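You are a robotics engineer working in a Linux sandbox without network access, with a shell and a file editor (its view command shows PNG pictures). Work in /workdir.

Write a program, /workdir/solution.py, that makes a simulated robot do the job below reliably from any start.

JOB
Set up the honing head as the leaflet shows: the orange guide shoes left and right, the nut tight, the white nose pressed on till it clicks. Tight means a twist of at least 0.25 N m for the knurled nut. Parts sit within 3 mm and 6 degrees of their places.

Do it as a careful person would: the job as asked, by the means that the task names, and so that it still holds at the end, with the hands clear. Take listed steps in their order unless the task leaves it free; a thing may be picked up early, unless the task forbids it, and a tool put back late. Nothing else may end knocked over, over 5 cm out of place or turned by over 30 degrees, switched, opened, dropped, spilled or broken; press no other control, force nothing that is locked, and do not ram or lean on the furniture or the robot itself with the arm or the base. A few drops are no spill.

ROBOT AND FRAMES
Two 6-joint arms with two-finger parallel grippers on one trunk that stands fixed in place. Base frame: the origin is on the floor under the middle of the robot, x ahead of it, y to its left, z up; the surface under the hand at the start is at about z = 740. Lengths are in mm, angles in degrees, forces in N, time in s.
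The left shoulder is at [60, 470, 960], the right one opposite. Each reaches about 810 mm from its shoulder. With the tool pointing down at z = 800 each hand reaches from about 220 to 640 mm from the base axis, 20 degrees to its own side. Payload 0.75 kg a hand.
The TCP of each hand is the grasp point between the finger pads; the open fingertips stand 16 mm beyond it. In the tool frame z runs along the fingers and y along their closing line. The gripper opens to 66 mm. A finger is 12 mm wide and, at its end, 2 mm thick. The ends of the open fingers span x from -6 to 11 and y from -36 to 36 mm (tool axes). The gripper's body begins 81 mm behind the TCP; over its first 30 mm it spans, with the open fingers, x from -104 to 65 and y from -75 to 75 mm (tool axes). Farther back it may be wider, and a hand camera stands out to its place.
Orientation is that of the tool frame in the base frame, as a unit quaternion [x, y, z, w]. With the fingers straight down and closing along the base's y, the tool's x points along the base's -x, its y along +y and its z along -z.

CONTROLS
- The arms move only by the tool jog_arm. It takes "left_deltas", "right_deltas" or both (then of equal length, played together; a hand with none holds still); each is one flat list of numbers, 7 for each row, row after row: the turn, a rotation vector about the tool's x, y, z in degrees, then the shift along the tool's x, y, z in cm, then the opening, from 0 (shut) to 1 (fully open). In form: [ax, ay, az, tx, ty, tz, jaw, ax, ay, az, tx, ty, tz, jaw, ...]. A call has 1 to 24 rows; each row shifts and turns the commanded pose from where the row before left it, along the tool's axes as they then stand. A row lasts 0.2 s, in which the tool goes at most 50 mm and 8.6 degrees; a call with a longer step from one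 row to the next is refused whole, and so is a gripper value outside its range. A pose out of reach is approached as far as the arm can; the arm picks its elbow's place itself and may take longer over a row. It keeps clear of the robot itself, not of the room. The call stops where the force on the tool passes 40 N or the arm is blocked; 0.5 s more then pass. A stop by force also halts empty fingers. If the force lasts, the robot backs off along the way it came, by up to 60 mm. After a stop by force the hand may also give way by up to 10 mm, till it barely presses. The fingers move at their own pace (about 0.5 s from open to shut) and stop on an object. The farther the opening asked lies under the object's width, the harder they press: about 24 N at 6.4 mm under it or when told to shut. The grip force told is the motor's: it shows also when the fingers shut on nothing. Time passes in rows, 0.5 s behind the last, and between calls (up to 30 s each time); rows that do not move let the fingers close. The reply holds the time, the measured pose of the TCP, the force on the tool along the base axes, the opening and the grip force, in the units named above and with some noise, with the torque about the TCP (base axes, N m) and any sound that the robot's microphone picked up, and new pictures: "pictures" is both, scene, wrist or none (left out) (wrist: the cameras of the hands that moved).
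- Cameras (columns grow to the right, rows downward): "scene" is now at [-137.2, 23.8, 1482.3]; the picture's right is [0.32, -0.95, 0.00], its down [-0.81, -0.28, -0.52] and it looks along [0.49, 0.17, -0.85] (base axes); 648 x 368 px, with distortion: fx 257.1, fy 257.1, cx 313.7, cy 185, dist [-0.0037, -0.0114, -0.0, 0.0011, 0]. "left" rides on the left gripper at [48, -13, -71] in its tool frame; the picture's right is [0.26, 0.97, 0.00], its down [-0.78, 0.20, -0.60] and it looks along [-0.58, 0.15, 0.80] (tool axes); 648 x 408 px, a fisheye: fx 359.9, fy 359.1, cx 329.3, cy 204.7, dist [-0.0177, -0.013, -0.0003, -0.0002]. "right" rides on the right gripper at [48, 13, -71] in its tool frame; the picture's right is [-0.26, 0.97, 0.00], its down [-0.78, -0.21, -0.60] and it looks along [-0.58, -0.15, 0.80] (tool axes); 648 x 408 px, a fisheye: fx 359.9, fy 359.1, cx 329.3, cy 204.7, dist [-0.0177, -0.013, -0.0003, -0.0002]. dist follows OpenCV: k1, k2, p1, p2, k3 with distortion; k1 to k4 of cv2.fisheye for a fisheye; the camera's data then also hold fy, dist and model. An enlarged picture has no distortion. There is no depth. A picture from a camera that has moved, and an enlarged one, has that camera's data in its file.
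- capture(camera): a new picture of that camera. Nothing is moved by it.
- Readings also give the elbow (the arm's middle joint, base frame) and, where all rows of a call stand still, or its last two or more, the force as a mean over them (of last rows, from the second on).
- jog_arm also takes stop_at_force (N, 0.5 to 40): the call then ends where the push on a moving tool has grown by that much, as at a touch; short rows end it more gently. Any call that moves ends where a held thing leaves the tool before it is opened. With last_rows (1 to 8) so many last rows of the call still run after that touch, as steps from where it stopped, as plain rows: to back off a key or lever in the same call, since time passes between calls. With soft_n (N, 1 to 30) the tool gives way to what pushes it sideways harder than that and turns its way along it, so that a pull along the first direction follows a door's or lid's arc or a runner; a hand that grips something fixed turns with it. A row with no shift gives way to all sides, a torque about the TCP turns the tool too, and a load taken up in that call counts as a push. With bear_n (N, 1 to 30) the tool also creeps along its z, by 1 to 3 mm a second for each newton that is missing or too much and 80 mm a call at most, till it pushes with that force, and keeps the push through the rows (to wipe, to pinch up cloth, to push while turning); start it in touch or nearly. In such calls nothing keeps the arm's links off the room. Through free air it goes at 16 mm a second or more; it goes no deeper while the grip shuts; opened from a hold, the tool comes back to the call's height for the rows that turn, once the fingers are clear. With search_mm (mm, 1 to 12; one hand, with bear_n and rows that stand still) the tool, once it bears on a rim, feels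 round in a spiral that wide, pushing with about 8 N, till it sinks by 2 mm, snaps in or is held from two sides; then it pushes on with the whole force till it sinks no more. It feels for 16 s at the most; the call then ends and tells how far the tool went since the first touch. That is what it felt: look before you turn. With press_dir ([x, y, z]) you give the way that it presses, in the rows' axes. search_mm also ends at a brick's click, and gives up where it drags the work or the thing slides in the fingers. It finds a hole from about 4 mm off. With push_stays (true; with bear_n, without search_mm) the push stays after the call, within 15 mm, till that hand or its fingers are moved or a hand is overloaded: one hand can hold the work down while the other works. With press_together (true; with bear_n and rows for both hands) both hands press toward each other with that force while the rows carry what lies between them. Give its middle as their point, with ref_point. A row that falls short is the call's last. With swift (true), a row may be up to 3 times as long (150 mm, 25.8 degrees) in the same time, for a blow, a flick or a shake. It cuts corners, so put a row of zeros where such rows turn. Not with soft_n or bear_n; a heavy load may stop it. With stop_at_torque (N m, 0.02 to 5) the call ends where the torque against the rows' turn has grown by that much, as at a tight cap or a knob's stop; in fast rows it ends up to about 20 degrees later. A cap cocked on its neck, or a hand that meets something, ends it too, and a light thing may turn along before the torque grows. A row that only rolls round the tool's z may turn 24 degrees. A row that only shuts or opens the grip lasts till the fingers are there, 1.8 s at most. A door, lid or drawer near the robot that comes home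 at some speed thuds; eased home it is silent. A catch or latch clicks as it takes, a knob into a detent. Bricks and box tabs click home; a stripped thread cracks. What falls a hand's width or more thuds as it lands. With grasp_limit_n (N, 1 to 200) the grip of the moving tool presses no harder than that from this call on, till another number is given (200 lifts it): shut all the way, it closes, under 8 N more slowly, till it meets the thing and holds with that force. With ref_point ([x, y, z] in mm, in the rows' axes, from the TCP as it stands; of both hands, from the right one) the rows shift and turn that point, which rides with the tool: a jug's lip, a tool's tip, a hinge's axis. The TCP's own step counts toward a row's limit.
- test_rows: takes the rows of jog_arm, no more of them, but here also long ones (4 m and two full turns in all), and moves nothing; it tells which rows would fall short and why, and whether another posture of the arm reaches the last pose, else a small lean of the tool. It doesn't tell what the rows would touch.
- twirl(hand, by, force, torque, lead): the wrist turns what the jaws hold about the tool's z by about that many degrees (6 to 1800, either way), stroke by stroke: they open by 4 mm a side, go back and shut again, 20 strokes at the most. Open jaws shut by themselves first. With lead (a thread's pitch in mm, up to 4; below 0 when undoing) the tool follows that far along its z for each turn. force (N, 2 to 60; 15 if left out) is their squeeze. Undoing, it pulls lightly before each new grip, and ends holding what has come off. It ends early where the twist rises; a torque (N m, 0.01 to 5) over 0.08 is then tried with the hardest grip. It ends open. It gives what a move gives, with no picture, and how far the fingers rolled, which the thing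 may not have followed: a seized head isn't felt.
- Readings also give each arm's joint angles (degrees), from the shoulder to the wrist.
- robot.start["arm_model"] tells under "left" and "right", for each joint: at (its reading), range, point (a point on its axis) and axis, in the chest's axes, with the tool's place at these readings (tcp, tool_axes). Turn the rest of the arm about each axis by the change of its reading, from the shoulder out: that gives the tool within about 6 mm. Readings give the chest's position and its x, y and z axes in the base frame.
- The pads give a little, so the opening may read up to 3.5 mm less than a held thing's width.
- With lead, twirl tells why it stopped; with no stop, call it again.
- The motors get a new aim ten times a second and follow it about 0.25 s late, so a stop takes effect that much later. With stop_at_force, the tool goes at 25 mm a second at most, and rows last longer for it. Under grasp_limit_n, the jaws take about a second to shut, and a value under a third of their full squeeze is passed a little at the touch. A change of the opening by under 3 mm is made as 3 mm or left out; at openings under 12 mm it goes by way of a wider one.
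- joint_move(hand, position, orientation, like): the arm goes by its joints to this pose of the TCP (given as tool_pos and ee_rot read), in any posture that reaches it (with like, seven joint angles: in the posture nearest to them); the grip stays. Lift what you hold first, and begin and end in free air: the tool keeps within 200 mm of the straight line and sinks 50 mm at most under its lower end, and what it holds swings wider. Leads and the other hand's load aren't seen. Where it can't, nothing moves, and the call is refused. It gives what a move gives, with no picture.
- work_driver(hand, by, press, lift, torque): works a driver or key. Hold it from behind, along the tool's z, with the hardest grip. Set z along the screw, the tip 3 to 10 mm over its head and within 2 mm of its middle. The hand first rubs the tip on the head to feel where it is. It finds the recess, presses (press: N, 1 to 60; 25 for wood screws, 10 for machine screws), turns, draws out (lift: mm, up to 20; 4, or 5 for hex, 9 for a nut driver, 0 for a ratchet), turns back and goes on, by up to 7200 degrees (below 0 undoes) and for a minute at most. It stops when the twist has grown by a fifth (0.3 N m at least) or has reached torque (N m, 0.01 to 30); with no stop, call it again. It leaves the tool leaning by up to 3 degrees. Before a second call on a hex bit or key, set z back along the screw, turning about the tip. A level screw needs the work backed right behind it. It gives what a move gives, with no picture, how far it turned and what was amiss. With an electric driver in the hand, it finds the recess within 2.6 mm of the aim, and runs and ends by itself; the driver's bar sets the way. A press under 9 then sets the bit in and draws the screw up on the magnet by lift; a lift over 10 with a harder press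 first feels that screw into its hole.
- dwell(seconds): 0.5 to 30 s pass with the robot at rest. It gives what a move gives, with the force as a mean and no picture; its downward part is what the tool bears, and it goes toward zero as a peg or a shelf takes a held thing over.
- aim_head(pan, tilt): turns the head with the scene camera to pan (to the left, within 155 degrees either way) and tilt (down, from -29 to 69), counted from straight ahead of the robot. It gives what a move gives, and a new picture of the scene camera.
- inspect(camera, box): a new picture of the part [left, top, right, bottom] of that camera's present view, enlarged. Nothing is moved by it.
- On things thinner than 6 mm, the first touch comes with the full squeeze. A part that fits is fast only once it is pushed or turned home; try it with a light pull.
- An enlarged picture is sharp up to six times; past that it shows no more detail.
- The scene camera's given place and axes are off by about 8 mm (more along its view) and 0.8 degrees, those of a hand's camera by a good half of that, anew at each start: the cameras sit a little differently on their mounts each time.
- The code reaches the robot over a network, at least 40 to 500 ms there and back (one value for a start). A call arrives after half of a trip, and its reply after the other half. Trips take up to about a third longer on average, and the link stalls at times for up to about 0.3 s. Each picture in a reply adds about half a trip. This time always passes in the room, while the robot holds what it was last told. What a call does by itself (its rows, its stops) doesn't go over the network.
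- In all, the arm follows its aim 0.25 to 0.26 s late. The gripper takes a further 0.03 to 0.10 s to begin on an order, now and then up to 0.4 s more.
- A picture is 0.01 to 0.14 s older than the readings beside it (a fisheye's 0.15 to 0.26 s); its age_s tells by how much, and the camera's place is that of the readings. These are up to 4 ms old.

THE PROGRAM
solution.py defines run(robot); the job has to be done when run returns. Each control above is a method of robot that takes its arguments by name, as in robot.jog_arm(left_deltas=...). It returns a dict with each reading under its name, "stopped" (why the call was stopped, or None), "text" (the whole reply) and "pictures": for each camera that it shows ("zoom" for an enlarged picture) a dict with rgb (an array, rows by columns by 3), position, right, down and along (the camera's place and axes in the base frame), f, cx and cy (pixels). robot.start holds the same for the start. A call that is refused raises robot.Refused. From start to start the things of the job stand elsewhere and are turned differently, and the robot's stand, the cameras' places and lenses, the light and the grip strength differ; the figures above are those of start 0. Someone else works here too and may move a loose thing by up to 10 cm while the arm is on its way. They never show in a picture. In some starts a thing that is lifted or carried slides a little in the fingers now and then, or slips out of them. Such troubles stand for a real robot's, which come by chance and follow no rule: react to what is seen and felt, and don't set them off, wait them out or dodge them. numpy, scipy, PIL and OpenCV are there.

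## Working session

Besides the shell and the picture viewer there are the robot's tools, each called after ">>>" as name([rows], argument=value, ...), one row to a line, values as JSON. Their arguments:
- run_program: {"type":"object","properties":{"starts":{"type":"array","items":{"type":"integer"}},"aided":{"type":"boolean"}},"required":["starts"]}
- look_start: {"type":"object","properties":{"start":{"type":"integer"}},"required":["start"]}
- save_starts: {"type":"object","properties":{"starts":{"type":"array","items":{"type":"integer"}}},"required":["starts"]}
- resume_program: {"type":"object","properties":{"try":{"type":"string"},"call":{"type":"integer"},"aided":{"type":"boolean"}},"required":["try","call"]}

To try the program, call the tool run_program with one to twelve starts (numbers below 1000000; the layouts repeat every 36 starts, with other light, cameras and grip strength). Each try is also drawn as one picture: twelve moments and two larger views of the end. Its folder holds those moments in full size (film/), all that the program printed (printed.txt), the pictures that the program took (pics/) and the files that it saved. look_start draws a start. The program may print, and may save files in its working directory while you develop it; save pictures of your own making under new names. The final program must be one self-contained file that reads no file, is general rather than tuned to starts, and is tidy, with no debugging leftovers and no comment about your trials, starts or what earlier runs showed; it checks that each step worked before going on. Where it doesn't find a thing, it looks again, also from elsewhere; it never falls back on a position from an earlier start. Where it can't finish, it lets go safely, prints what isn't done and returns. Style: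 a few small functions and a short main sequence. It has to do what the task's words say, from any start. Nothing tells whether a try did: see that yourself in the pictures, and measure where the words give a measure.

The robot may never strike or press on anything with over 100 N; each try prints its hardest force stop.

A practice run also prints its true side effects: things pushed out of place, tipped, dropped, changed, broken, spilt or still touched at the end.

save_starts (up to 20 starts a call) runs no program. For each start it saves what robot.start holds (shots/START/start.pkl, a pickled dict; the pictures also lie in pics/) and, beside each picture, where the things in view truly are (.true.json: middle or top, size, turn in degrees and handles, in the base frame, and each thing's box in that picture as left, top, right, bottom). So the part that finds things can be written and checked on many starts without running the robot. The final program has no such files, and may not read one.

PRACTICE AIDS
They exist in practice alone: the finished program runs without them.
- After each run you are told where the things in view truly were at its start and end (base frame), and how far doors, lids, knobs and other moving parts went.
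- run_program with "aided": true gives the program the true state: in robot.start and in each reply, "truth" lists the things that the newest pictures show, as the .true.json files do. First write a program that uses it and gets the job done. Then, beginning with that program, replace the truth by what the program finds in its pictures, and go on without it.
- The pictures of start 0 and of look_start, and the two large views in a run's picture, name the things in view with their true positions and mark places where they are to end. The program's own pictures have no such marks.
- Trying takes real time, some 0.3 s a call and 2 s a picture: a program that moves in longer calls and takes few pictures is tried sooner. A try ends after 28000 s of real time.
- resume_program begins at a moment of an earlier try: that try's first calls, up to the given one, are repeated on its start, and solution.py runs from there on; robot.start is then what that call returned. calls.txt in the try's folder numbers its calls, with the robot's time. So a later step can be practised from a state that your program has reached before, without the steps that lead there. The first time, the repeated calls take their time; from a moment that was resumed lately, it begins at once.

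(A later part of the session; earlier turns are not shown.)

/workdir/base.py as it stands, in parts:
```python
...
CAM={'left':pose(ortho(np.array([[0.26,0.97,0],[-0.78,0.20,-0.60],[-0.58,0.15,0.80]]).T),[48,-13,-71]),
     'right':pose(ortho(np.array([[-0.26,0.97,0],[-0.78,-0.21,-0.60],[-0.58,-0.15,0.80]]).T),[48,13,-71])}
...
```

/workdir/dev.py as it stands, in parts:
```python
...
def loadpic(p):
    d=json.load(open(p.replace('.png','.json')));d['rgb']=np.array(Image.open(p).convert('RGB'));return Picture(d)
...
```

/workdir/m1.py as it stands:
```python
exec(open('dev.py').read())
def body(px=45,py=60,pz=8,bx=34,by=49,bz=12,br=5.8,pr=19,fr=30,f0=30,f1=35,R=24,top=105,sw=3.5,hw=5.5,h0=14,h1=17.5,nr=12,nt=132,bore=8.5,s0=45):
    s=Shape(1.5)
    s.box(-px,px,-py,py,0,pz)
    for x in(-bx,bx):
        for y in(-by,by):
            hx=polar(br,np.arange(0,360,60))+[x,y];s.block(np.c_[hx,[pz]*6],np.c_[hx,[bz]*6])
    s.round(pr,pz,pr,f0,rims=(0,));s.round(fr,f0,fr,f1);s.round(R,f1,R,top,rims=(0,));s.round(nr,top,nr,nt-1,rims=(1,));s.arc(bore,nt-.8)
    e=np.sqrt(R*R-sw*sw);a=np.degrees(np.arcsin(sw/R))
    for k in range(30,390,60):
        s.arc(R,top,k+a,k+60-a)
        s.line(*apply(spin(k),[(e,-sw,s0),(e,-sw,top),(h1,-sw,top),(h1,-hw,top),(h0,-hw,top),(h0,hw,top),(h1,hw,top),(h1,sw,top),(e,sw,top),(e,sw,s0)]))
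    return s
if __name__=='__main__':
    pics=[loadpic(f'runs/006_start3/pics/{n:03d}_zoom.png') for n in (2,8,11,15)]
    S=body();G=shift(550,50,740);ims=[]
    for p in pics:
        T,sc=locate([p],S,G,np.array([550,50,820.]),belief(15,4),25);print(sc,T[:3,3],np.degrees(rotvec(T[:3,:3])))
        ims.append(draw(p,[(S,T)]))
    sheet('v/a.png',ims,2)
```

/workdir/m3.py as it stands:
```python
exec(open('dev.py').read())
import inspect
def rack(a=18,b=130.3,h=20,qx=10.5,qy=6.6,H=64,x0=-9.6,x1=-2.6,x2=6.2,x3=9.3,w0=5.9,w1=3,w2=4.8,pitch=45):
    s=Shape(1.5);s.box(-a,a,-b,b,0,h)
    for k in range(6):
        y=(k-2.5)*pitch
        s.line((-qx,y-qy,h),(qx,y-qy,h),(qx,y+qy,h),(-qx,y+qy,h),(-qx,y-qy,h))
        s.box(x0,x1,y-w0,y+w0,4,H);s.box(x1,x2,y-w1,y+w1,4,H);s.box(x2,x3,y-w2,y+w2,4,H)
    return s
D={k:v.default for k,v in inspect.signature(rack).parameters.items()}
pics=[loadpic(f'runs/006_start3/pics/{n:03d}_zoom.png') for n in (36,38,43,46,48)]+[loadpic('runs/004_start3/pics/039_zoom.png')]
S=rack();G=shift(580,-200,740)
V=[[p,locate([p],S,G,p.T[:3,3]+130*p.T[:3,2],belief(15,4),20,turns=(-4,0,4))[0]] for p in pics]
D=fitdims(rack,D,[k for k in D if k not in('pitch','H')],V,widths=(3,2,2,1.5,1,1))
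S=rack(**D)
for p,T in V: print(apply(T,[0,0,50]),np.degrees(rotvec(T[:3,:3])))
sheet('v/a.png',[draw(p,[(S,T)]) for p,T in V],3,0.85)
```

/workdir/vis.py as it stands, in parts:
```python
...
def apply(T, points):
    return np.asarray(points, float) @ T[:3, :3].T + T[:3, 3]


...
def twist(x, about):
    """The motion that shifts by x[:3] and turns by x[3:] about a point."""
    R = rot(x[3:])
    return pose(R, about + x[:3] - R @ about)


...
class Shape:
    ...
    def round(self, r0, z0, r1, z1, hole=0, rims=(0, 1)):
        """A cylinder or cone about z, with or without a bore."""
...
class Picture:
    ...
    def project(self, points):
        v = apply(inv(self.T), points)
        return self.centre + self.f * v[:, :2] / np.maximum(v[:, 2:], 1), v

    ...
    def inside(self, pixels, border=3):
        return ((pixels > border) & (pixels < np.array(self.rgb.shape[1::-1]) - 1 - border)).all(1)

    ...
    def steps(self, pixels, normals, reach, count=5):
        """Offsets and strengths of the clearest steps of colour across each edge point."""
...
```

View /workdir/v/a.png

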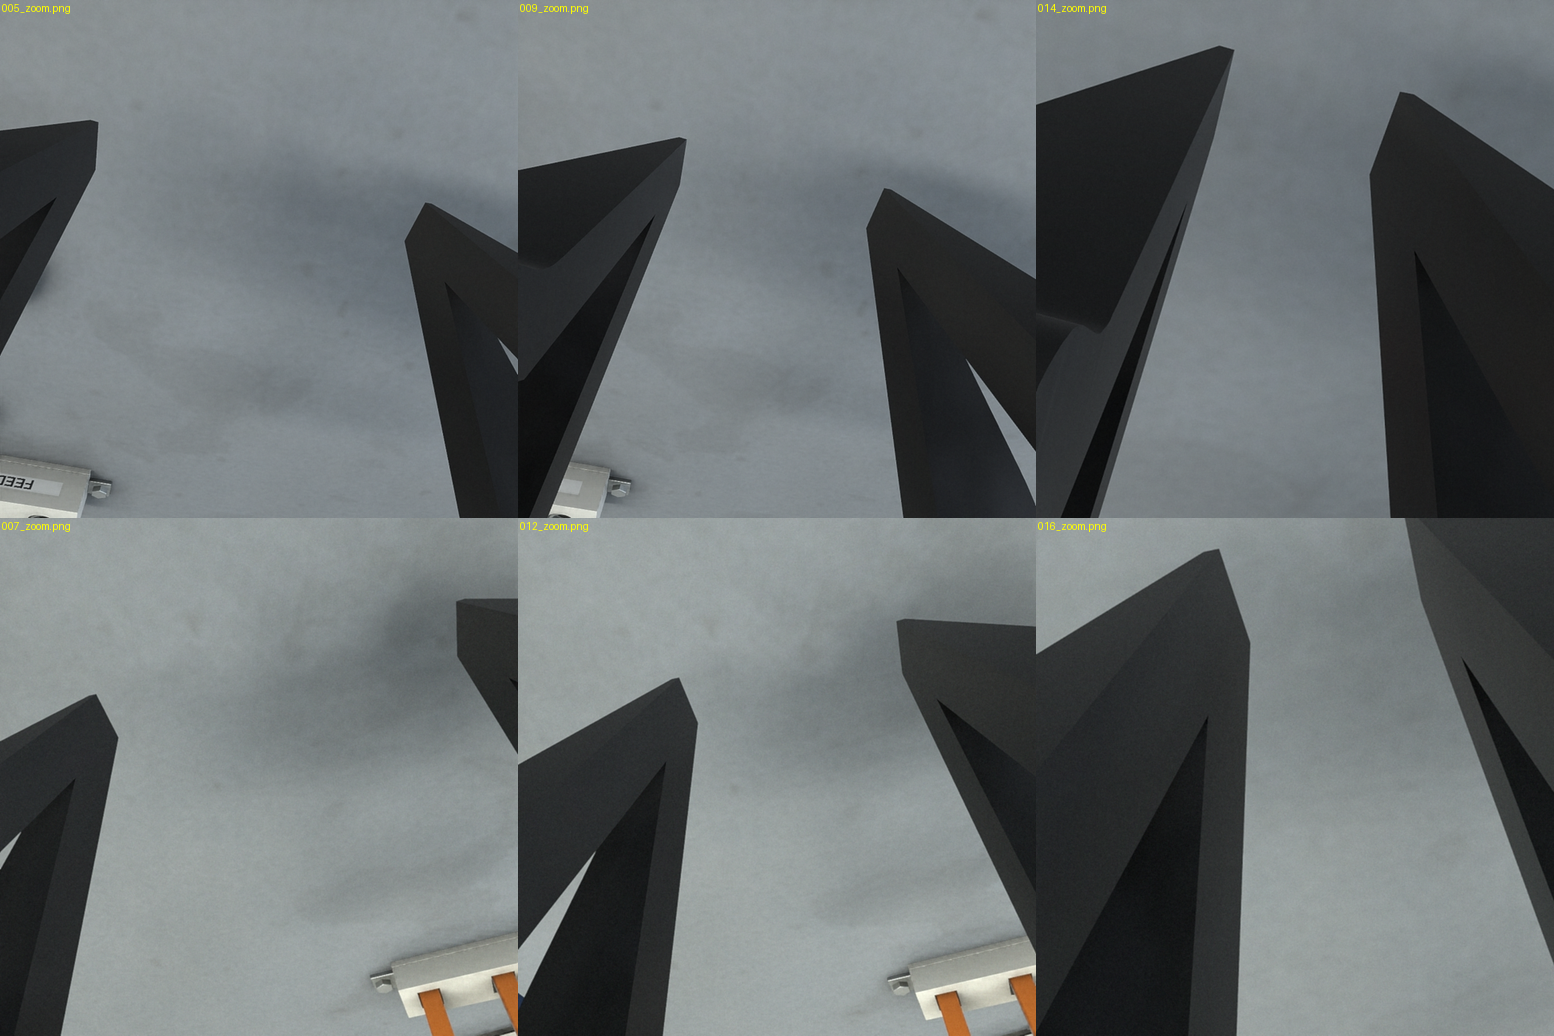

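View /workdir/start0/pics/000_scene.png

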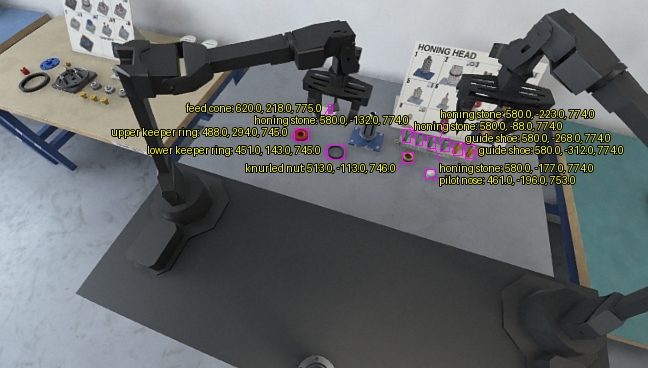

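```bash
cd /workdir && cat > m8.py <<'EOF'
exec(open('dev.py').read());exec(open('base.py').read())
from scipy.optimize import least_squares
# hand-marked polylines in the montage (scale .8): outer far pt, A', A, B, inner far pt ; window: apex, far on camera-side edge, far on other edge
M={(5,66,'left'):[(-1,[(0,130),(91,120),(98,122),(95,170),(0,355)],[(56,198),(0,300),(0,252)]),(1,[(518,253),(431,203),(426,203),(405,241),(460,518)],[(445,282),(497,518),(518,375)])],
   (9,40.1,'left'):[(-1,[(518,170),(679,137),(686,139),(679,186),(548,518)],[(654,216),(525,500),(521,380)]),(1,[(1036,280),(891,189),(884,188),(867,229),(904,518)],[(898,268),(944,518),(1036,450)])],
   (7,66,'right'):[(-1,[(0,741),(90,695),(96,694),(118,738),(61,1036)],[(75,779),(14,1036),(0,870)])],
   (12,40.1,'right'):[(-1,[(518,764),(672,679),(679,678),(698,723),(663,1036)],[(666,761),(626,1036),(518,950)]),(1,[(1036,626),(905,619),(897,621),(902,673),(1036,948)],[(938,699),(1036,905),(1036,815)])],
   (14,17,'left'):[(-1,[(1036,104),(1220,46),(1234,50),(1214,138),(1098,518)],None),(1,[(1554,189),(1414,94),(1400,92),(1370,176),(1391,518)],[(1415,250),(1437,518),(1554,505)])],
   (16,17,'right'):[(-1,[(1036,654),(1204,551),(1219,549),(1250,643),(1237,1036)],[(1208,715),(1187,1036),(1040,1030)])]}
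org={5:(0,0),9:(518,0),14:(1036,0),7:(0,518),12:(518,518),16:(1036,518)}
obs=[]
for (n,w,side),L in M.items():
    p=loadpic(f'runs/009_start3/pics/{n:03d}_zoom.png');p.T=CAM[side]
    for k,poly,win in L:
        f=lambda q:(np.array(q,float)-org[n]+.5)/0.8-.5
        segs=[('O',poly[0],poly[1]),('t',poly[1],poly[2]),('T',poly[2],poly[3]),('A',poly[3],poly[4])]
        if win: segs+=[('W1',win[0],win[1]),('W0',win[0],win[2])]
        for name,a,b in segs:
            a,b=f(a),f(b);d=(b-a)/np.linalg.norm(b-a);N=np.array([d[1],-d[0]])
            P=a+np.outer(np.linspace(.25,.75,3) if name=='t' else np.linspace(.1,.9,20),b-a);P=P[p.inside(P)]
            wh,st=p.steps(P,np.tile(N,(len(P),1)),7)
            ok=st[:,0]>.3
            P=(P+wh[:,:1]*N)[ok]
            if len(P): obs.append((p,side,w,k,name,P))
names=dict(t=5,tt=1.4,b0=-14,b1=20,tb=14,wx=1.5,wz=-6,w0=-4,w1=8,gap=0,g0=0)
def lines(D,w,k):
    y=k*(w/2+D['g0']);Z=-24;t=D['t'];g=k*D['gap']
    return {'O':[(-t,y+k*D['tt'],16),(D['b0'],y+k*D['tb'],Z)],'t':[(-t,y,16),(-t,y+k*D['tt'],16)],'T':[(-t,y,16),(t,y,16)],'A':[(t,y,16),(D['b1'],y+g,Z)],
      'W1':[(D['wx'],y+g*(16-D['wz'])/40,D['wz']),(D['w1'],y+g,Z)],'W0':[(D['wx'],y+g*(16-D['wz'])/40,D['wz']),(D['w0'],y+g,Z)]}
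def res(x,show=False):
    D=dict(zip(names,x));X={'left':x[-12:-6],'right':x[-6:]};out=[]
    for p,side,w,k,name,P in obs:
        T=twist(X[side]*[1,1,1,.01745,.01745,.01745],np.array([0,0,16.]));a,b=p.project(apply(T,lines(D,w,k)[name]))[0]
        d=(b-a)/np.linalg.norm(b-a);r=(P-a)@[d[1],-d[0]];out.append(r)
        if show: print(side,w,k,name,len(r),np.round([r[0],r.mean(),r[-1]],1))
    return np.concatenate(out+[x[-9:-6]/.5,x[-3:]/.5,[D['gap']*GP,D['g0']*GP]])
for GP in (100,1):
    s=least_squares(res,np.r_[list(names.values()),1.65,.1,1.4,0,0,0,8.95,5.3,-2.75,0,0,0],loss='soft_l1')
    print(dict(zip(names,s.x.round(2))),s.x[-12:],s.cost)
res(s.x,True)
EOF
python3 m8.py
```

```text
{'t': np.float64(-4.98), 'tt': np.float64(1.62), 'b0': np.float64(12.24), 'b1': np.float64(-19.95), 'tb': np.float64(18.93), 'wx': np.float64(-1.51), 'wz': np.float64(-2.05), 'w0': np.float64(2.37), 'w1': np.float64(-9.83), 'gap': np.float64(3.92), 'g0': np.float64(-0.07)} [ 1.77  0.12  1.51  0.12 -1.08  0.34  9.05  5.29 -2.8   0.11 -1.15 -0.07] 646.4141006614765
{'t': np.float64(-4.96), 'tt': np.float64(1.66), 'b0': np.float64(11.36), 'b1': np.float64(-21.16), 'tb': np.float64(19.31), 'wx': np.float64(-1.92), 'wz': np.float64(-1.7), 'w0': np.float64(1.5), 'w1': np.float64(-10.98), 'gap': np.float64(4.12), 'g0': np.float64(-0.13)} [ 1.89  0.08  1.2   0.23 -2.03  0.34  9.13  5.29 -3.05  0.11 -2.18 -0.04] 239.40899797812352
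left 66 -1 O 20 [ 0.  -0.2 -0.4]
left 66 -1 t 3 [-0.4 -0.3 -0.1]
left 66 -1 T 20 [-1.  -0.5  0.1]
left 66 -1 A 20 [-0.1  0.4  0.7]
left 66 -1 W1 20 [-0.4 -0.3  0. ]
left 66 -1 W0 8 [-0.7  1.5 -0.9]
left 66 1 O 20 [0.1 0.1 0.1]
left 66 1 t 3 [ 0.2  0.1 -0.1]
left 66 1 T 20 [ 0.3 -0.1 -0.6]
left 66 1 A 20 [-0.2 -0.   0. ]
left 66 1 W1 17 [-0.4 -0.2  0.1]
left 66 1 W0 12 [ 0.2 -3.8 -9.7]
left 40.1 -1 O 20 [ 0.5  0.1 -0.2]
left 40.1 -1 t 3 [-0.5 -0.4 -0.3]
left 40.1 -1 T 20 [-0.6 -0.1  0.2]
left 40.1 -1 A 20 [0.3 0.7 1.2]
left 40.1 -1 W1 10 [-0.2 -0.   0.1]
left 40.1 -1 W0 20 [-0.5 -1.  -1.4]
left 40.1 1 O 20 [-0.1 -0.2 -0.2]
left 40.1 1 t 3 [ 0.1 -0.1 -0.2]
left 40.1 1 T 20 [-0.2 -0.4 -0.7]
left 40.1 1 A 20 [-0.4 -0.2 -0.1]
left 40.1 1 W1 11 [-0.8 -0.6 -0.7]
left 40.1 1 W0 16 [-0.2 -0.2 -0.2]
right 66 -1 O 20 [-0.3 -0.2  0. ]
right 66 -1 t 3 [-0.   0.1  0.2]
right 66 -1 T 20 [-0.6 -0.2  0.1]
right 66 -1 A 20 [-0.2 -0.3 -0.4]
right 66 -1 W1 20 [ 0.1 -0.1 -0.4]
right 66 -1 W0 13 [-0.4  3.5 11. ]
right 40.1 -1 O 20 [-0.4 -0.1  0.2]
right 40.1 -1 t 3 [-0.1  0.1  0.2]
right 40.1 -1 T 20 [-0.1  0.1  0.4]
right 40.1 -1 A 20 [ 0.  -0.1 -0.2]
right 40.1 -1 W1 20 [0.8 0.3 0. ]
right 40.1 -1 W0 20 [-0.3  0.3 -0.5]
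right 40.1 1 O 20 [0.6 0.7 0.6]
right 40.1 1 t 3 [0.9 0.8 0.8]
right 40.1 1 T 20 [ 0.2 -0.2 -0.7]
right 40.1 1 A 20 [-0.4 -0.5 -0.7]
right 40.1 1 W1 20 [0.4 0.2 0.1]
right 40.1 1 W0 7 [  0.9  -8.1 -23.7]
left 17 -1 O 20 [-0.1 -0.2 -0.5]
left 17 -1 t 3 [-1.2 -1.  -0.9]
left 17 -1 T 20 [-0.9 -0.2  0.2]
left 17 -1 A 20 [0.4 0.6 0.9]
left 17 1 O 20 [-0.4 -0.5 -0.6]
left 17 1 t 3 [-0.2 -0.4 -0.6]
left 17 1 T 20 [ 0.6  0.3 -0. ]
left 17 1 A 20 [0.1 0.5 0.8]
left 17 1 W1 20 [0.1 0.4 0.8]
left 17 1 W0 15 [ 0.4  0.1 -0.3]
right 17 -1 O 20 [0.1 0.4 0.7]
right 17 -1 t 3 [0.1 0.4 0.6]
right 17 -1 T 20 [-0.1  0.2  0.5]
right 17 -1 A 20 [ 0.3 -0.1 -0.5]
right 17 -1 W1 20 [ 0.5  0.1 -0.1]
right 17 -1 W0 20 [-0.1  0.1 -0. ]
```

```bash
cd /workdir
ls runs runs/006_start3 runs/007* runs/008*; cat e3.py e4.py h1.py plot.py
```

```text
runs:
002_start1
003_start1
004_start3
005_start3
006_start3
007_start3
008_start3
009_start3

runs/006_start3:
calls.txt
film
film.png
hyst.json
pics
printed.txt
solution.py

runs/007_start3:
calls.txt
film
film.png
hyst.json
pics
printed.txt
solution.py

runs/008_start3:
calls.txt
film
film.png
hyst.json
pics
printed.txt
solution.py
import json
def run(robot):
    L=Arm(robot,'left');log=[]
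    T=pose(aim(-40,30),[550,50,930]);L.go(T)
    q=L.qc.copy()
    def step(d,n=1,hold=0):
        nonlocal q
        q=q+d;T=L.K.fk(q);L.go(T,step=np.linalg.norm(T[:3,3]-L.cmd[:3,3])/n*1.001+1e-9,hold=hold)
        log.append(dict(c=list(q),r={k:v for k,v in L.r.items() if k.startswith('left') or k=='t'}))
    a=np.array([1,-1,1,1,1,1.])
    for i in range(40): step(a*0.03)
    for i in range(20): step(a*0.003)
    for i in range(15): step(a*0.15,n=10)
    for j in (0,4):
        for i in range(20): step(-np.eye(6)[j]*0.1)
    for i in range(20): step(-a*0.1,hold=4)
    for i in range(20): step(a*0.03*(-1)**i)
    json.dump(log,open('hyst.json','w'))
import json
def run(robot):
    L=Arm(robot,'left');log=[]
    T=pose(aim(-40,30),[550,50,930]);L.go(T)
    def step(d,w=(0,0,0),**kw):
        T=L.cmd.copy();T[:3,3]+=d;T[:3,:3]=T[:3,:3]@rot(np.radians(w));L.go(T,**kw)
        log.append(dict(c=list(L.qc),r={k:v for k,v in L.r.items() if k.startswith('left') or k=='t'}))
    for k in range(3):
        for i in range(20): step([0,0,-0.5])
        step([0,0,25]);step([0,0,-15])
    for k in range(3):
        for i in range(20): step([0,0,0],[0,0.1,0])
        step([0,0,0],[0,-5,0]);step([0,0,0],[0,3,0])
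    for k in range(8):
        step([0,0,25]);step([0,0,-25],step=2)
    for k in range(8):
        step([0,0,25]);step([0,0,-25],stop_at_force=30)
    json.dump(log,open('hyst.json','w'))
from kin import *
import json,pickle,sys
from scipy.optimize import least_squares
K=Kin(pickle.load(open('shots/3/start.pkl','rb')),'left')
log=json.load(open(sys.argv[1]))
def est(r):
    q0=np.array(r['left_joint angles'])[JOINTS];p=np.array(r['left_tool_pos']);R=Rot.from_quat(r['left_ee_rot']).as_matrix()
    F,J=K.fk(q0,True)
    A=np.r_[np.eye(6)/0.03,J[:3]/0.1,J[3:]/0.0006];b=np.r_[np.zeros(6),(p-F[:3,3])/0.1,rotvec(R@F[:3,:3].T)/0.0006]
    return q0+np.linalg.lstsq(A,b,rcond=None)[0]
C=np.array([l['c'] for l in log]);Q=np.array([est(l['r']) for l in log])
from plot import plot
plot('v/a.png',[[np.clip(C[:,j]-C[0,j],-9,9),Q[:,j]-C[0,j],Q[:,j]-C[:,j]] for j in range(6)])
P=np.array([l['r']['left_tool_pos'] for l in log]);TC=[K.fk(c) for c in C]
E=P-np.array([t[:3,3] for t in TC]);O=np.array([np.degrees(rotvec(Rot.from_quat(l['r']['left_ee_rot']).as_matrix()@t[:3,:3].T)) for l,t in zip(log,TC)])
B=rot([0,0,np.radians(-40)])
F=np.array([l['r']['left_wrist_force'] for l in log])@B;M=np.array([l['r']['left_moment'] for l in log])@B
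plot('v/a.png',[[Q[:,j]-C[:,j]] for j in range(6)]+[list((E@B).T),list((O@B).T),list(F.T),list(M.T)],H=220)
import numpy as np,cv2
def plot(out,panels,cols=2,W=900,H=300):
    rows=(len(panels)+cols-1)//cols;im=np.full((rows*H,cols*W,3),255,np.uint8)
    for k,ys in enumerate(panels):
        ox,oy=k%cols*W,k//cols*H;lo=min(np.min(y) for y in ys);hi=max(np.max(y) for y in ys)+1e-9
        Y=lambda v:int(oy+H-10-(v-lo)/(hi-lo)*(H-20))
        st=10**np.floor(np.log10((hi-lo)/2.5));st*= 2 if (hi-lo)/st>14 else 1
        for g in np.arange(np.ceil(lo/st)*st,hi,st):
            cv2.line(im,(ox+40,Y(g)),(ox+W-5,Y(g)),(220,220,220));cv2.putText(im,f'{g:.3g}' if abs(g)>1e-9 else '0',(ox,Y(g)+4),0,0.35,(0,0,0))
        for y,c in zip(ys,[(200,0,0),(0,0,220),(0,150,0),(0,0,0),(200,0,200),(0,160,160)]):
            P=[(int(ox+40+i/max(1,len(y)-1)*(W-50)),Y(v)) for i,v in enumerate(y)]
            cv2.polylines(im,[np.array(P)],False,c,1,cv2.LINE_AA)
            for p in P: cv2.circle(im,p,2,c,-1)
    cv2.imwrite(out,im)
```

```bash
cd /workdir && python3 h1.py runs/007_start3/hyst.json && cp v/a.png v/b.png && python3 h1.py runs/008_start3/hyst.json
```

```text
(no output)
```

View /workdir/v/b.png

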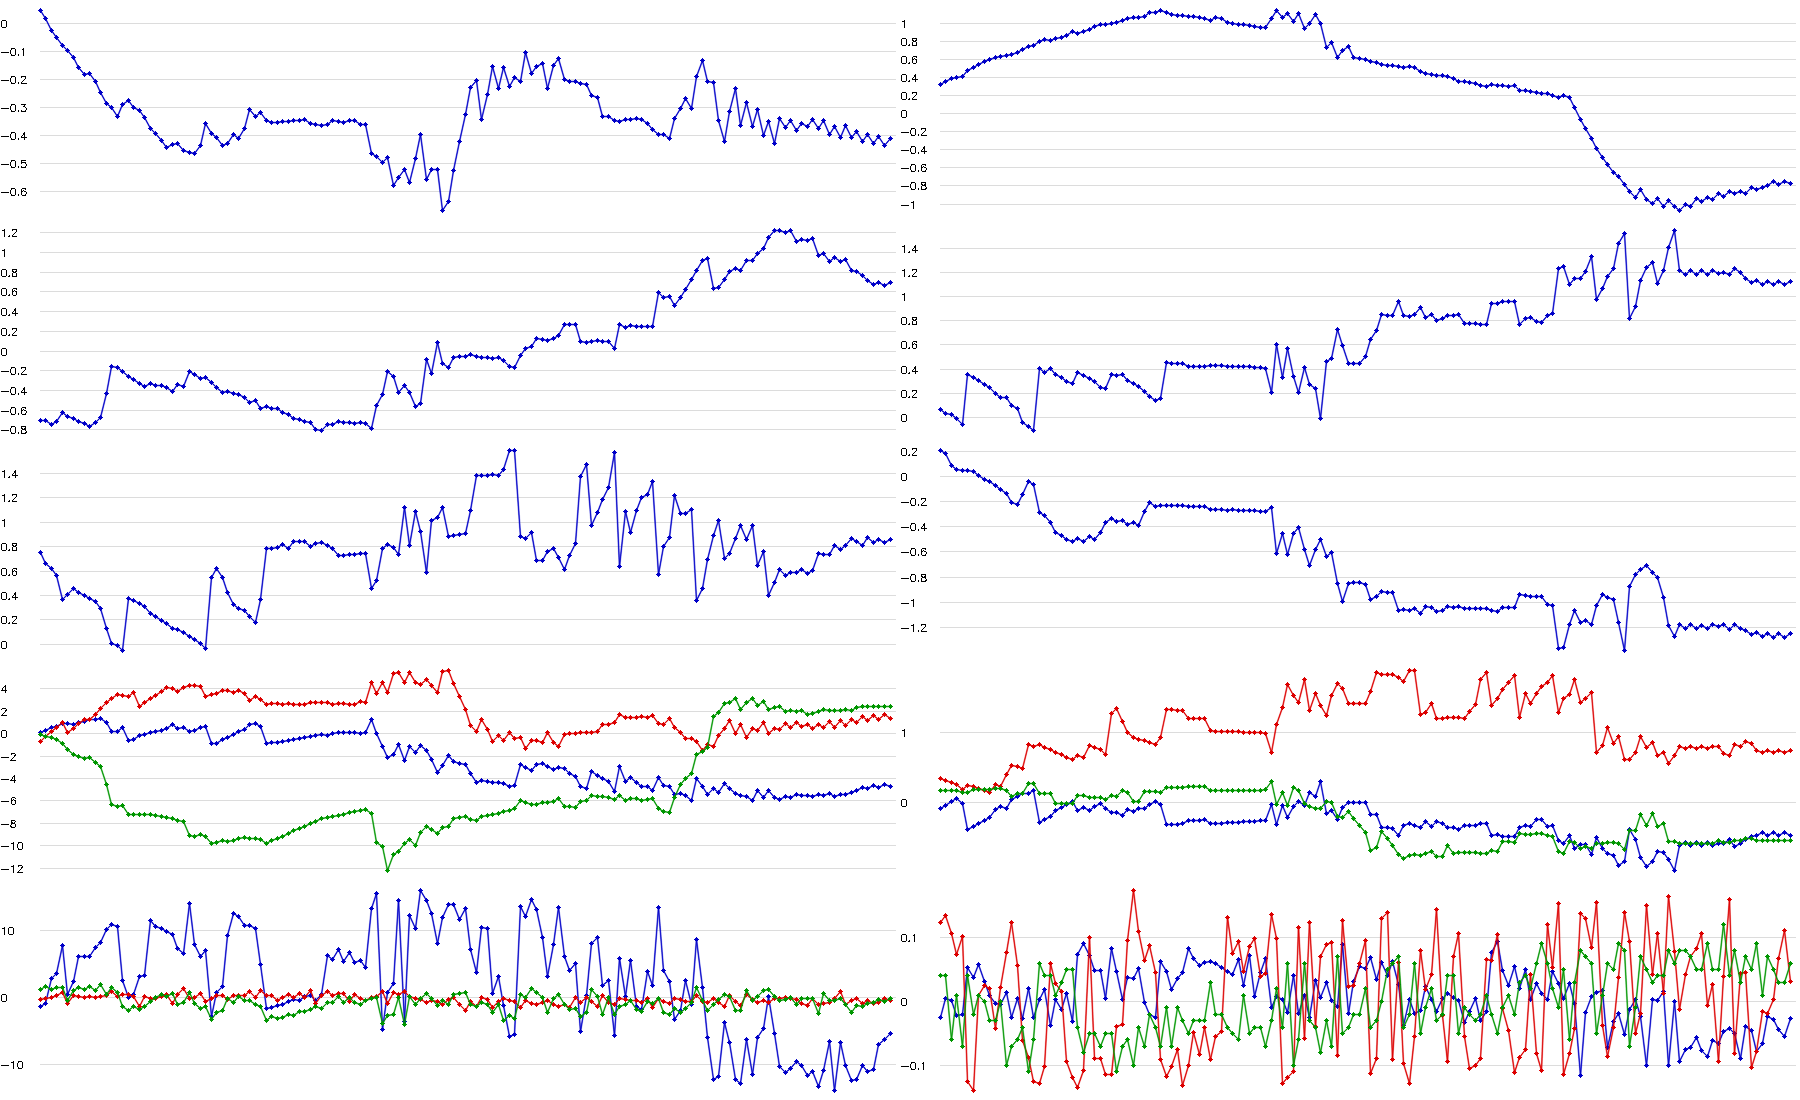

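View /workdir/v/a.png

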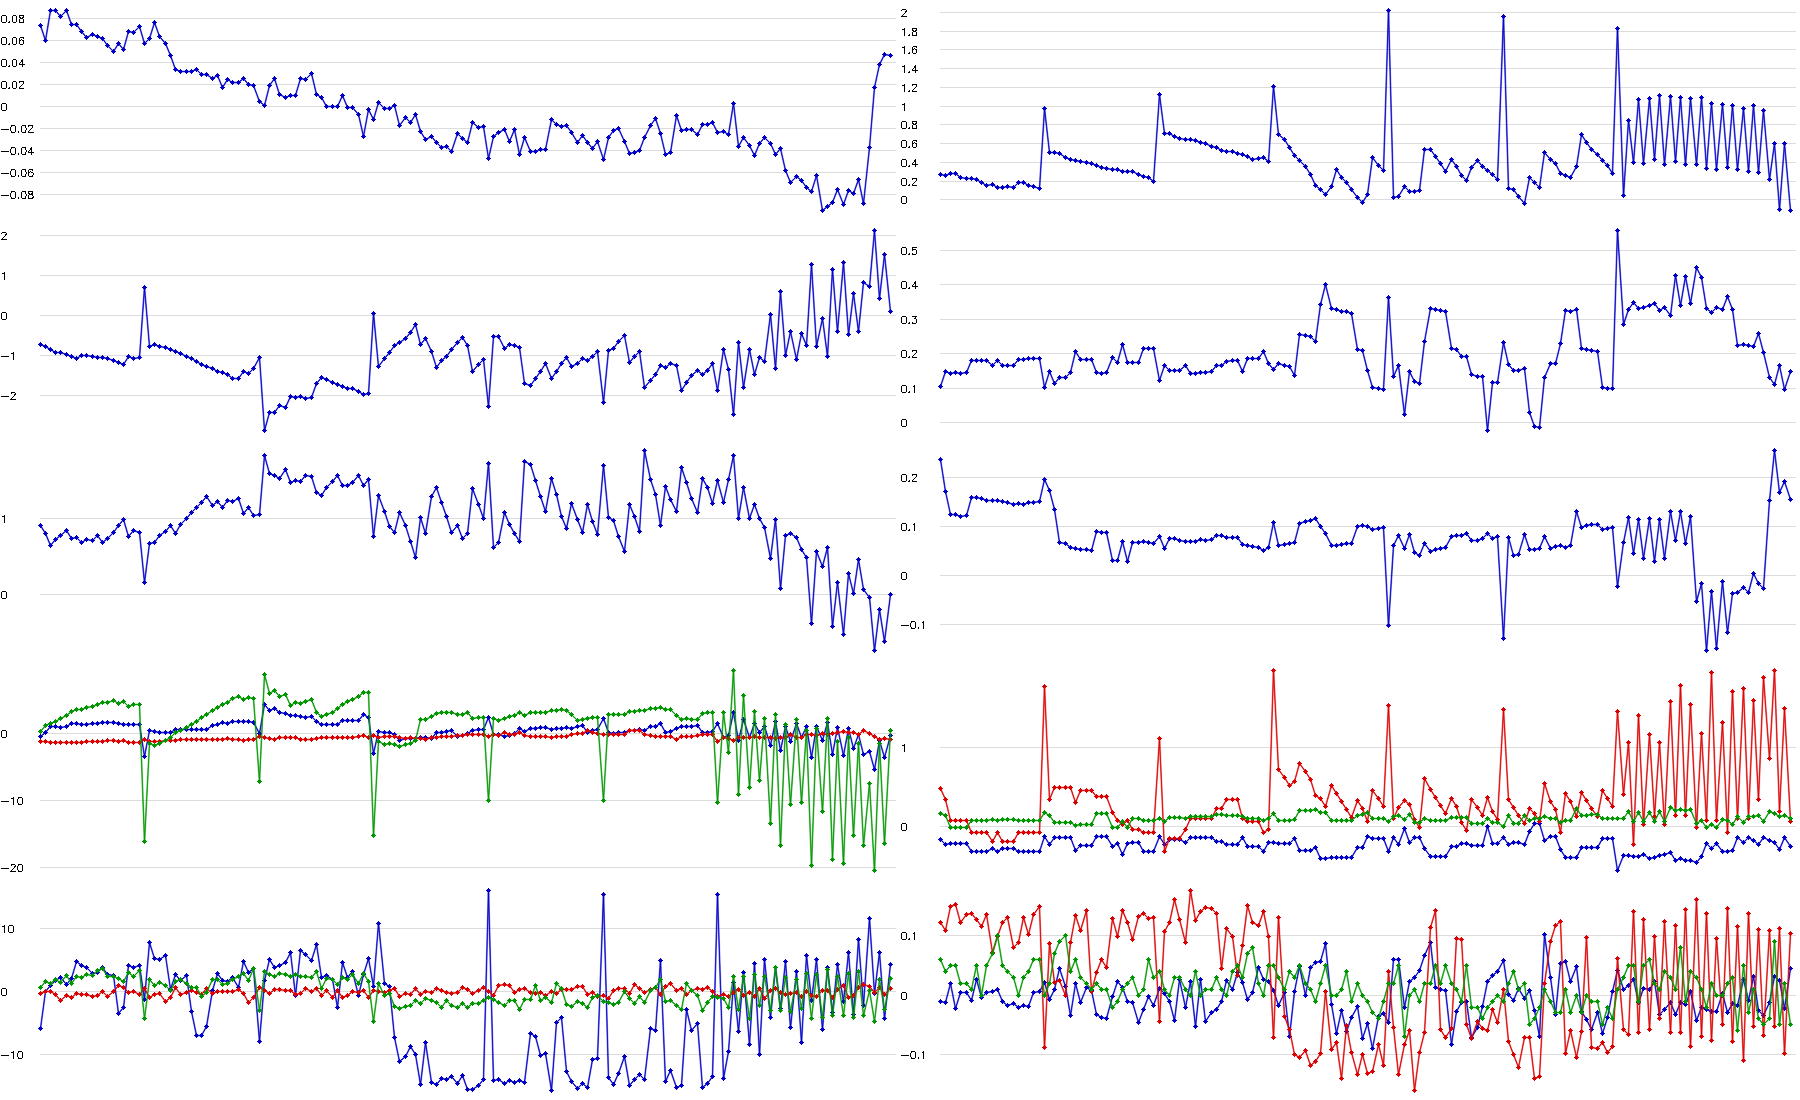

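```bash
cd /workdir && cat m2.py m4.py | head -70; cat runs/006_start3/pics/002_zoom.json; echo; head -30 runs/006_start3/printed.txt; ls runs/006_start3/pics
```

```text
exec(open('m1.py').read().split("if __name__")[0])
import inspect
D={k:v.default for k,v in inspect.signature(body).parameters.items()};D.update({'px': 44.13, 'py': 60.0, 'pz': 9.53, 'bx': 33.93, 'by': 49.01, 'bz': 14.09, 'br': 5.66, 'pr': 21.54, 'fr': 30.66, 'f0': 34.5, 'f1': 39.99, 'R': 24.5, 'top': 111.15, 'sw': 3.43, 'hw': 5.41, 'h0': 13.41, 'h1': 18.54, 'nr': 11.61, 'nt': 134.6, 'bore': 8.6, 's0': 52.0})
ns=(2,8,11,15,3,5,9,12,16)
pics=[loadpic(f'runs/006_start3/pics/{n:03d}_zoom.png') for n in ns]
S=body(**D);G=shift(550,50,740)
V=[[p,locate([p],S,G,np.array([550,50,820.]),belief(15,4),25)[0]] for p in pics[:4]]
D=fitdims(body,D,[k for k in D if k not in('py','s0')],V,widths=(3,2,2,1.5,1,1))
S=body(**D)
for p,k in zip(pics[4:],(0,0,1,2,3)): V.append([p,locate([p],S,V[k][1],np.array([550,50,820.]),belief(5,1),10)[0]])
D=fitdims(body,D,[k for k in D if k not in('py','s0')],V,widths=(2,1.5,1,1,1))
S=body(**D)
for p,T in V: print(apply(T,[0,0,100]),np.degrees(rotvec(T[:3,:3])))
pickle.dump([(p.T,T) for p,T in V],open('bodyfit.pkl','wb'))
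sheet('v/b.png',[draw(V[i][0],[(S,V[i][1])]) for i in (3,5,7)],3,0.85)
exec(open('m1.py').read().split("if __name__")[0])
exec(open('m3.py').read().split("D={k")[0])
B=body(**{'px': 44.08, 'py': 60.0, 'pz': 9.55, 'bx': 33.92, 'by': 49.0, 'bz': 14.14, 'br': 5.66, 'pr': 21.49, 'fr': 30.67, 'f0': 33.91, 'f1': 40.06, 'R': 24.5, 'top': 111.2, 'sw': 3.43, 'hw': 5.43, 'h0': 13.42, 'h1': 18.55, 'nr': 11.67, 'nt': 133.7, 'bore': 8.34, 's0': 52.0})
R=rack(**{'a': 17.91, 'b': 129.95, 'h': 20.03, 'qx': 10.41, 'qy': 6.94, 'H': 64.0, 'x0': -9.32, 'x1': -2.12, 'x2': 5.51, 'x3': 9.5, 'w0': 5.76, 'w1': 2.93, 'w2': 4.48, 'pitch': 45.0})
for n,S,G in ((6,B,shift(550,50,740)),(7,R,shift(580,-200,740))):
    p=loadpic(f'runs/003_start1/pics/{n:03d}_zoom.png')
    T,sc=locate([p],S,G,G[:3,3],belief(50,2),25)
    T,sc=refine([p],S,T,T,T[:3,3],belief(500,20),widths=(2,1,1,1))
    print(sc,T[:3,3],np.degrees(rotvec(T[:3,:3])),np.linalg.norm(T[:3,3]-p.T[:3,3]),np.linalg.norm(G[:3,3]-p.T[:3,3]))
{"position": [450.0, 107.4, 1008.7], "right": [0.4241, 0.9044, -0.0471], "down": [0.6434, -0.2642, 0.7184], "along": [0.6374, -0.335, -0.694], "f": 723.1, "cx": 326.1, "cy": 537.7, "age_s": 0.219}
view left t 2.2 [504.  80. 946.] err [-1.3  0.9 -1.7] [-0.1  0.4  0.3] q [41.4 46.2 40.4  0.  83.7  1.6] F [-10.7, 9.6, -2.9] w 66.0
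view left t 3.8 [533.  61. 917.] err [-2.1 -1.3 -0.4] [0.1 0.5 0.1] q [40.9 53.  33.7  0.  78.8  1. ] F [-12.8, 11.4, -2.1] w 66.0
view left t 6.3 [530. 136. 870.] err [ 0.6 -2.3 -9.3] [ 0.1  0.9 -0.1] q [ 28.3  41.5  66.8  24.2  60.5 -66.5] F [11.5, -7.0, -2.9] w 66.0
view left t 10.1 [456.  40. 872.] err [1.5 3.2 0.9] [0.2 0.1 0.1] q [ 55.4  40.9  69.2 -29.8  56.   69.2] F [-6.1, 9.0, 1.1] w 66.0
view left t 12.5 [480.  88. 830.] err [-2.2 -2.  -7.6] [0.4 1.1 0. ] q [42.7 34.3 91.3 -2.9 22.5  5.1] F [6.6, -7.2, -4.3] w 66.0
view left t 15.9 [559. 247. 796.] err [-2.9 -3.2 -1.8] [-0.4  0.6 -0. ] q [24.7 35.7 95.8 -5.7 19.2  9.7] F [-7.4, 2.7, 4.0] w 66.0
view left t 17.8 [605. 241. 843.] err [-4.5 -3.1 -0.7] [-0.3  0.6 -0.1] q [22.8 51.2 50.4  0.2 71.   2.6] F [-13.2, 5.8, -0.3] w 66.0
view left t 19.5 [547. 191. 799.] err [ 1.7 -1.1  4.9] [-0.6 -0.5 -0.3] q [29.7 52.7 56.   0.3 70.6  9.3] F [1.5, -1.1, 3.0] w 66.0
view left t 21.4 [413. 222. 790.] err [ 2.6 -0.5 -2.2] [0.2 0.6 0. ] q [ 36.9  25.4 112.4  -8.4  28.8  23.8] F [6.6, -5.1, -3.7] w 66.0
view left t 23.7 [405.  19. 794.] err [-0.8  1.7  1.8] [ 0.3 -0.  -0.2] q [ 55.7  46.5  70.6 -11.3  51.5  41.7] F [-5.7, 8.9, 1.6] w 66.0
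view right t 28.5 [ 401. -179.  801.] err [2.2 4.2 3.9] [ 0.5 -0.2  0.2] q [ 48.4  25.9 111.9 -38.4  30.1  79.8] F [0.6, 0.3, 2.3] w 66.0
view right t 32.6 [ 552. -142.  847.] err [-3.1  2.8  0.8] [ 0.1  0.6 -0.1] q [ 25.8  40.3  77.3  36.8  42.4 -67.3] F [-8.8, -3.4, 2.1] w 66.0
view right t 34.9 [ 561. -150.  859.] err [ 0.6 -1.5  0.3] [0.2 0.1 0. ] q [ 31.7  49.3  51.4   2.7  69.8 -14. ] F [-12.2, -7.3, 0.8] w 66.0
view right t 37.4 [ 518. -190.  897.] err [  0.2   0.7 -10.1] [-0.2  1.1  0.2] q [33.3 35.2 69.5 -5.4 68.1 34.7] F [10.3, 5.5, -1.6] w 66.0
view right t 41.3 [ 578. -350.  826.] err [-1.9  3.3 -1.3] [ 0.5  0.7 -0.2] q [  -1.1   46.2   73.3   44.    69.1 -110.2] F [-10.3, 1.4, 2.1] w 66.0
view right t 44.0 [ 578. -305.  844.] err [-1.5  1.8  0.7] [0.6 0.3 0.1] q [ 20.8  48.5  55.7  -8.9  79.6 -67.5] F [-11.9, -5.3, 0.7] w 66.0
view right t 47.1 [ 595. -316.  839.] err [-1.3  6.9 -1. ] [ 0.5  0.2 -0.1] q [  12.2   62.9   29.4   10.8   98.9 -137.1] F [-14.7, -3.2, 0.6] w 66.0
000_left.json
000_left.png
000_right.json
000_right.png
000_scene.json
000_scene.png
002_zoom.json
002_zoom.png
003_zoom.json
003_zoom.png
005_zoom.json
005_zoom.png
008_zoom.json
008_zoom.png
009_zoom.json
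009_zoom.png
011_zoom.json
011_zoom.png
012_zoom.json
012_zoom.png
015_zoom.json
015_zoom.png
016_zoom.json
016_zoom.png
019_zoom.json
019_zoom.png
022_zoom.json
022_zoom.png
024_zoom.json
024_zoom.png
026_zoom.json
026_zoom.png
029_zoom.json
029_zoom.png
032_zoom.json
032_zoom.png
036_zoom.json
036_zoom.png
038_zoom.json
038_zoom.png
041_zoom.json
041_zoom.png
043_zoom.json
043_zoom.png
046_zoom.json
046_zoom.png
048_zoom.json
048_zoom.png
```

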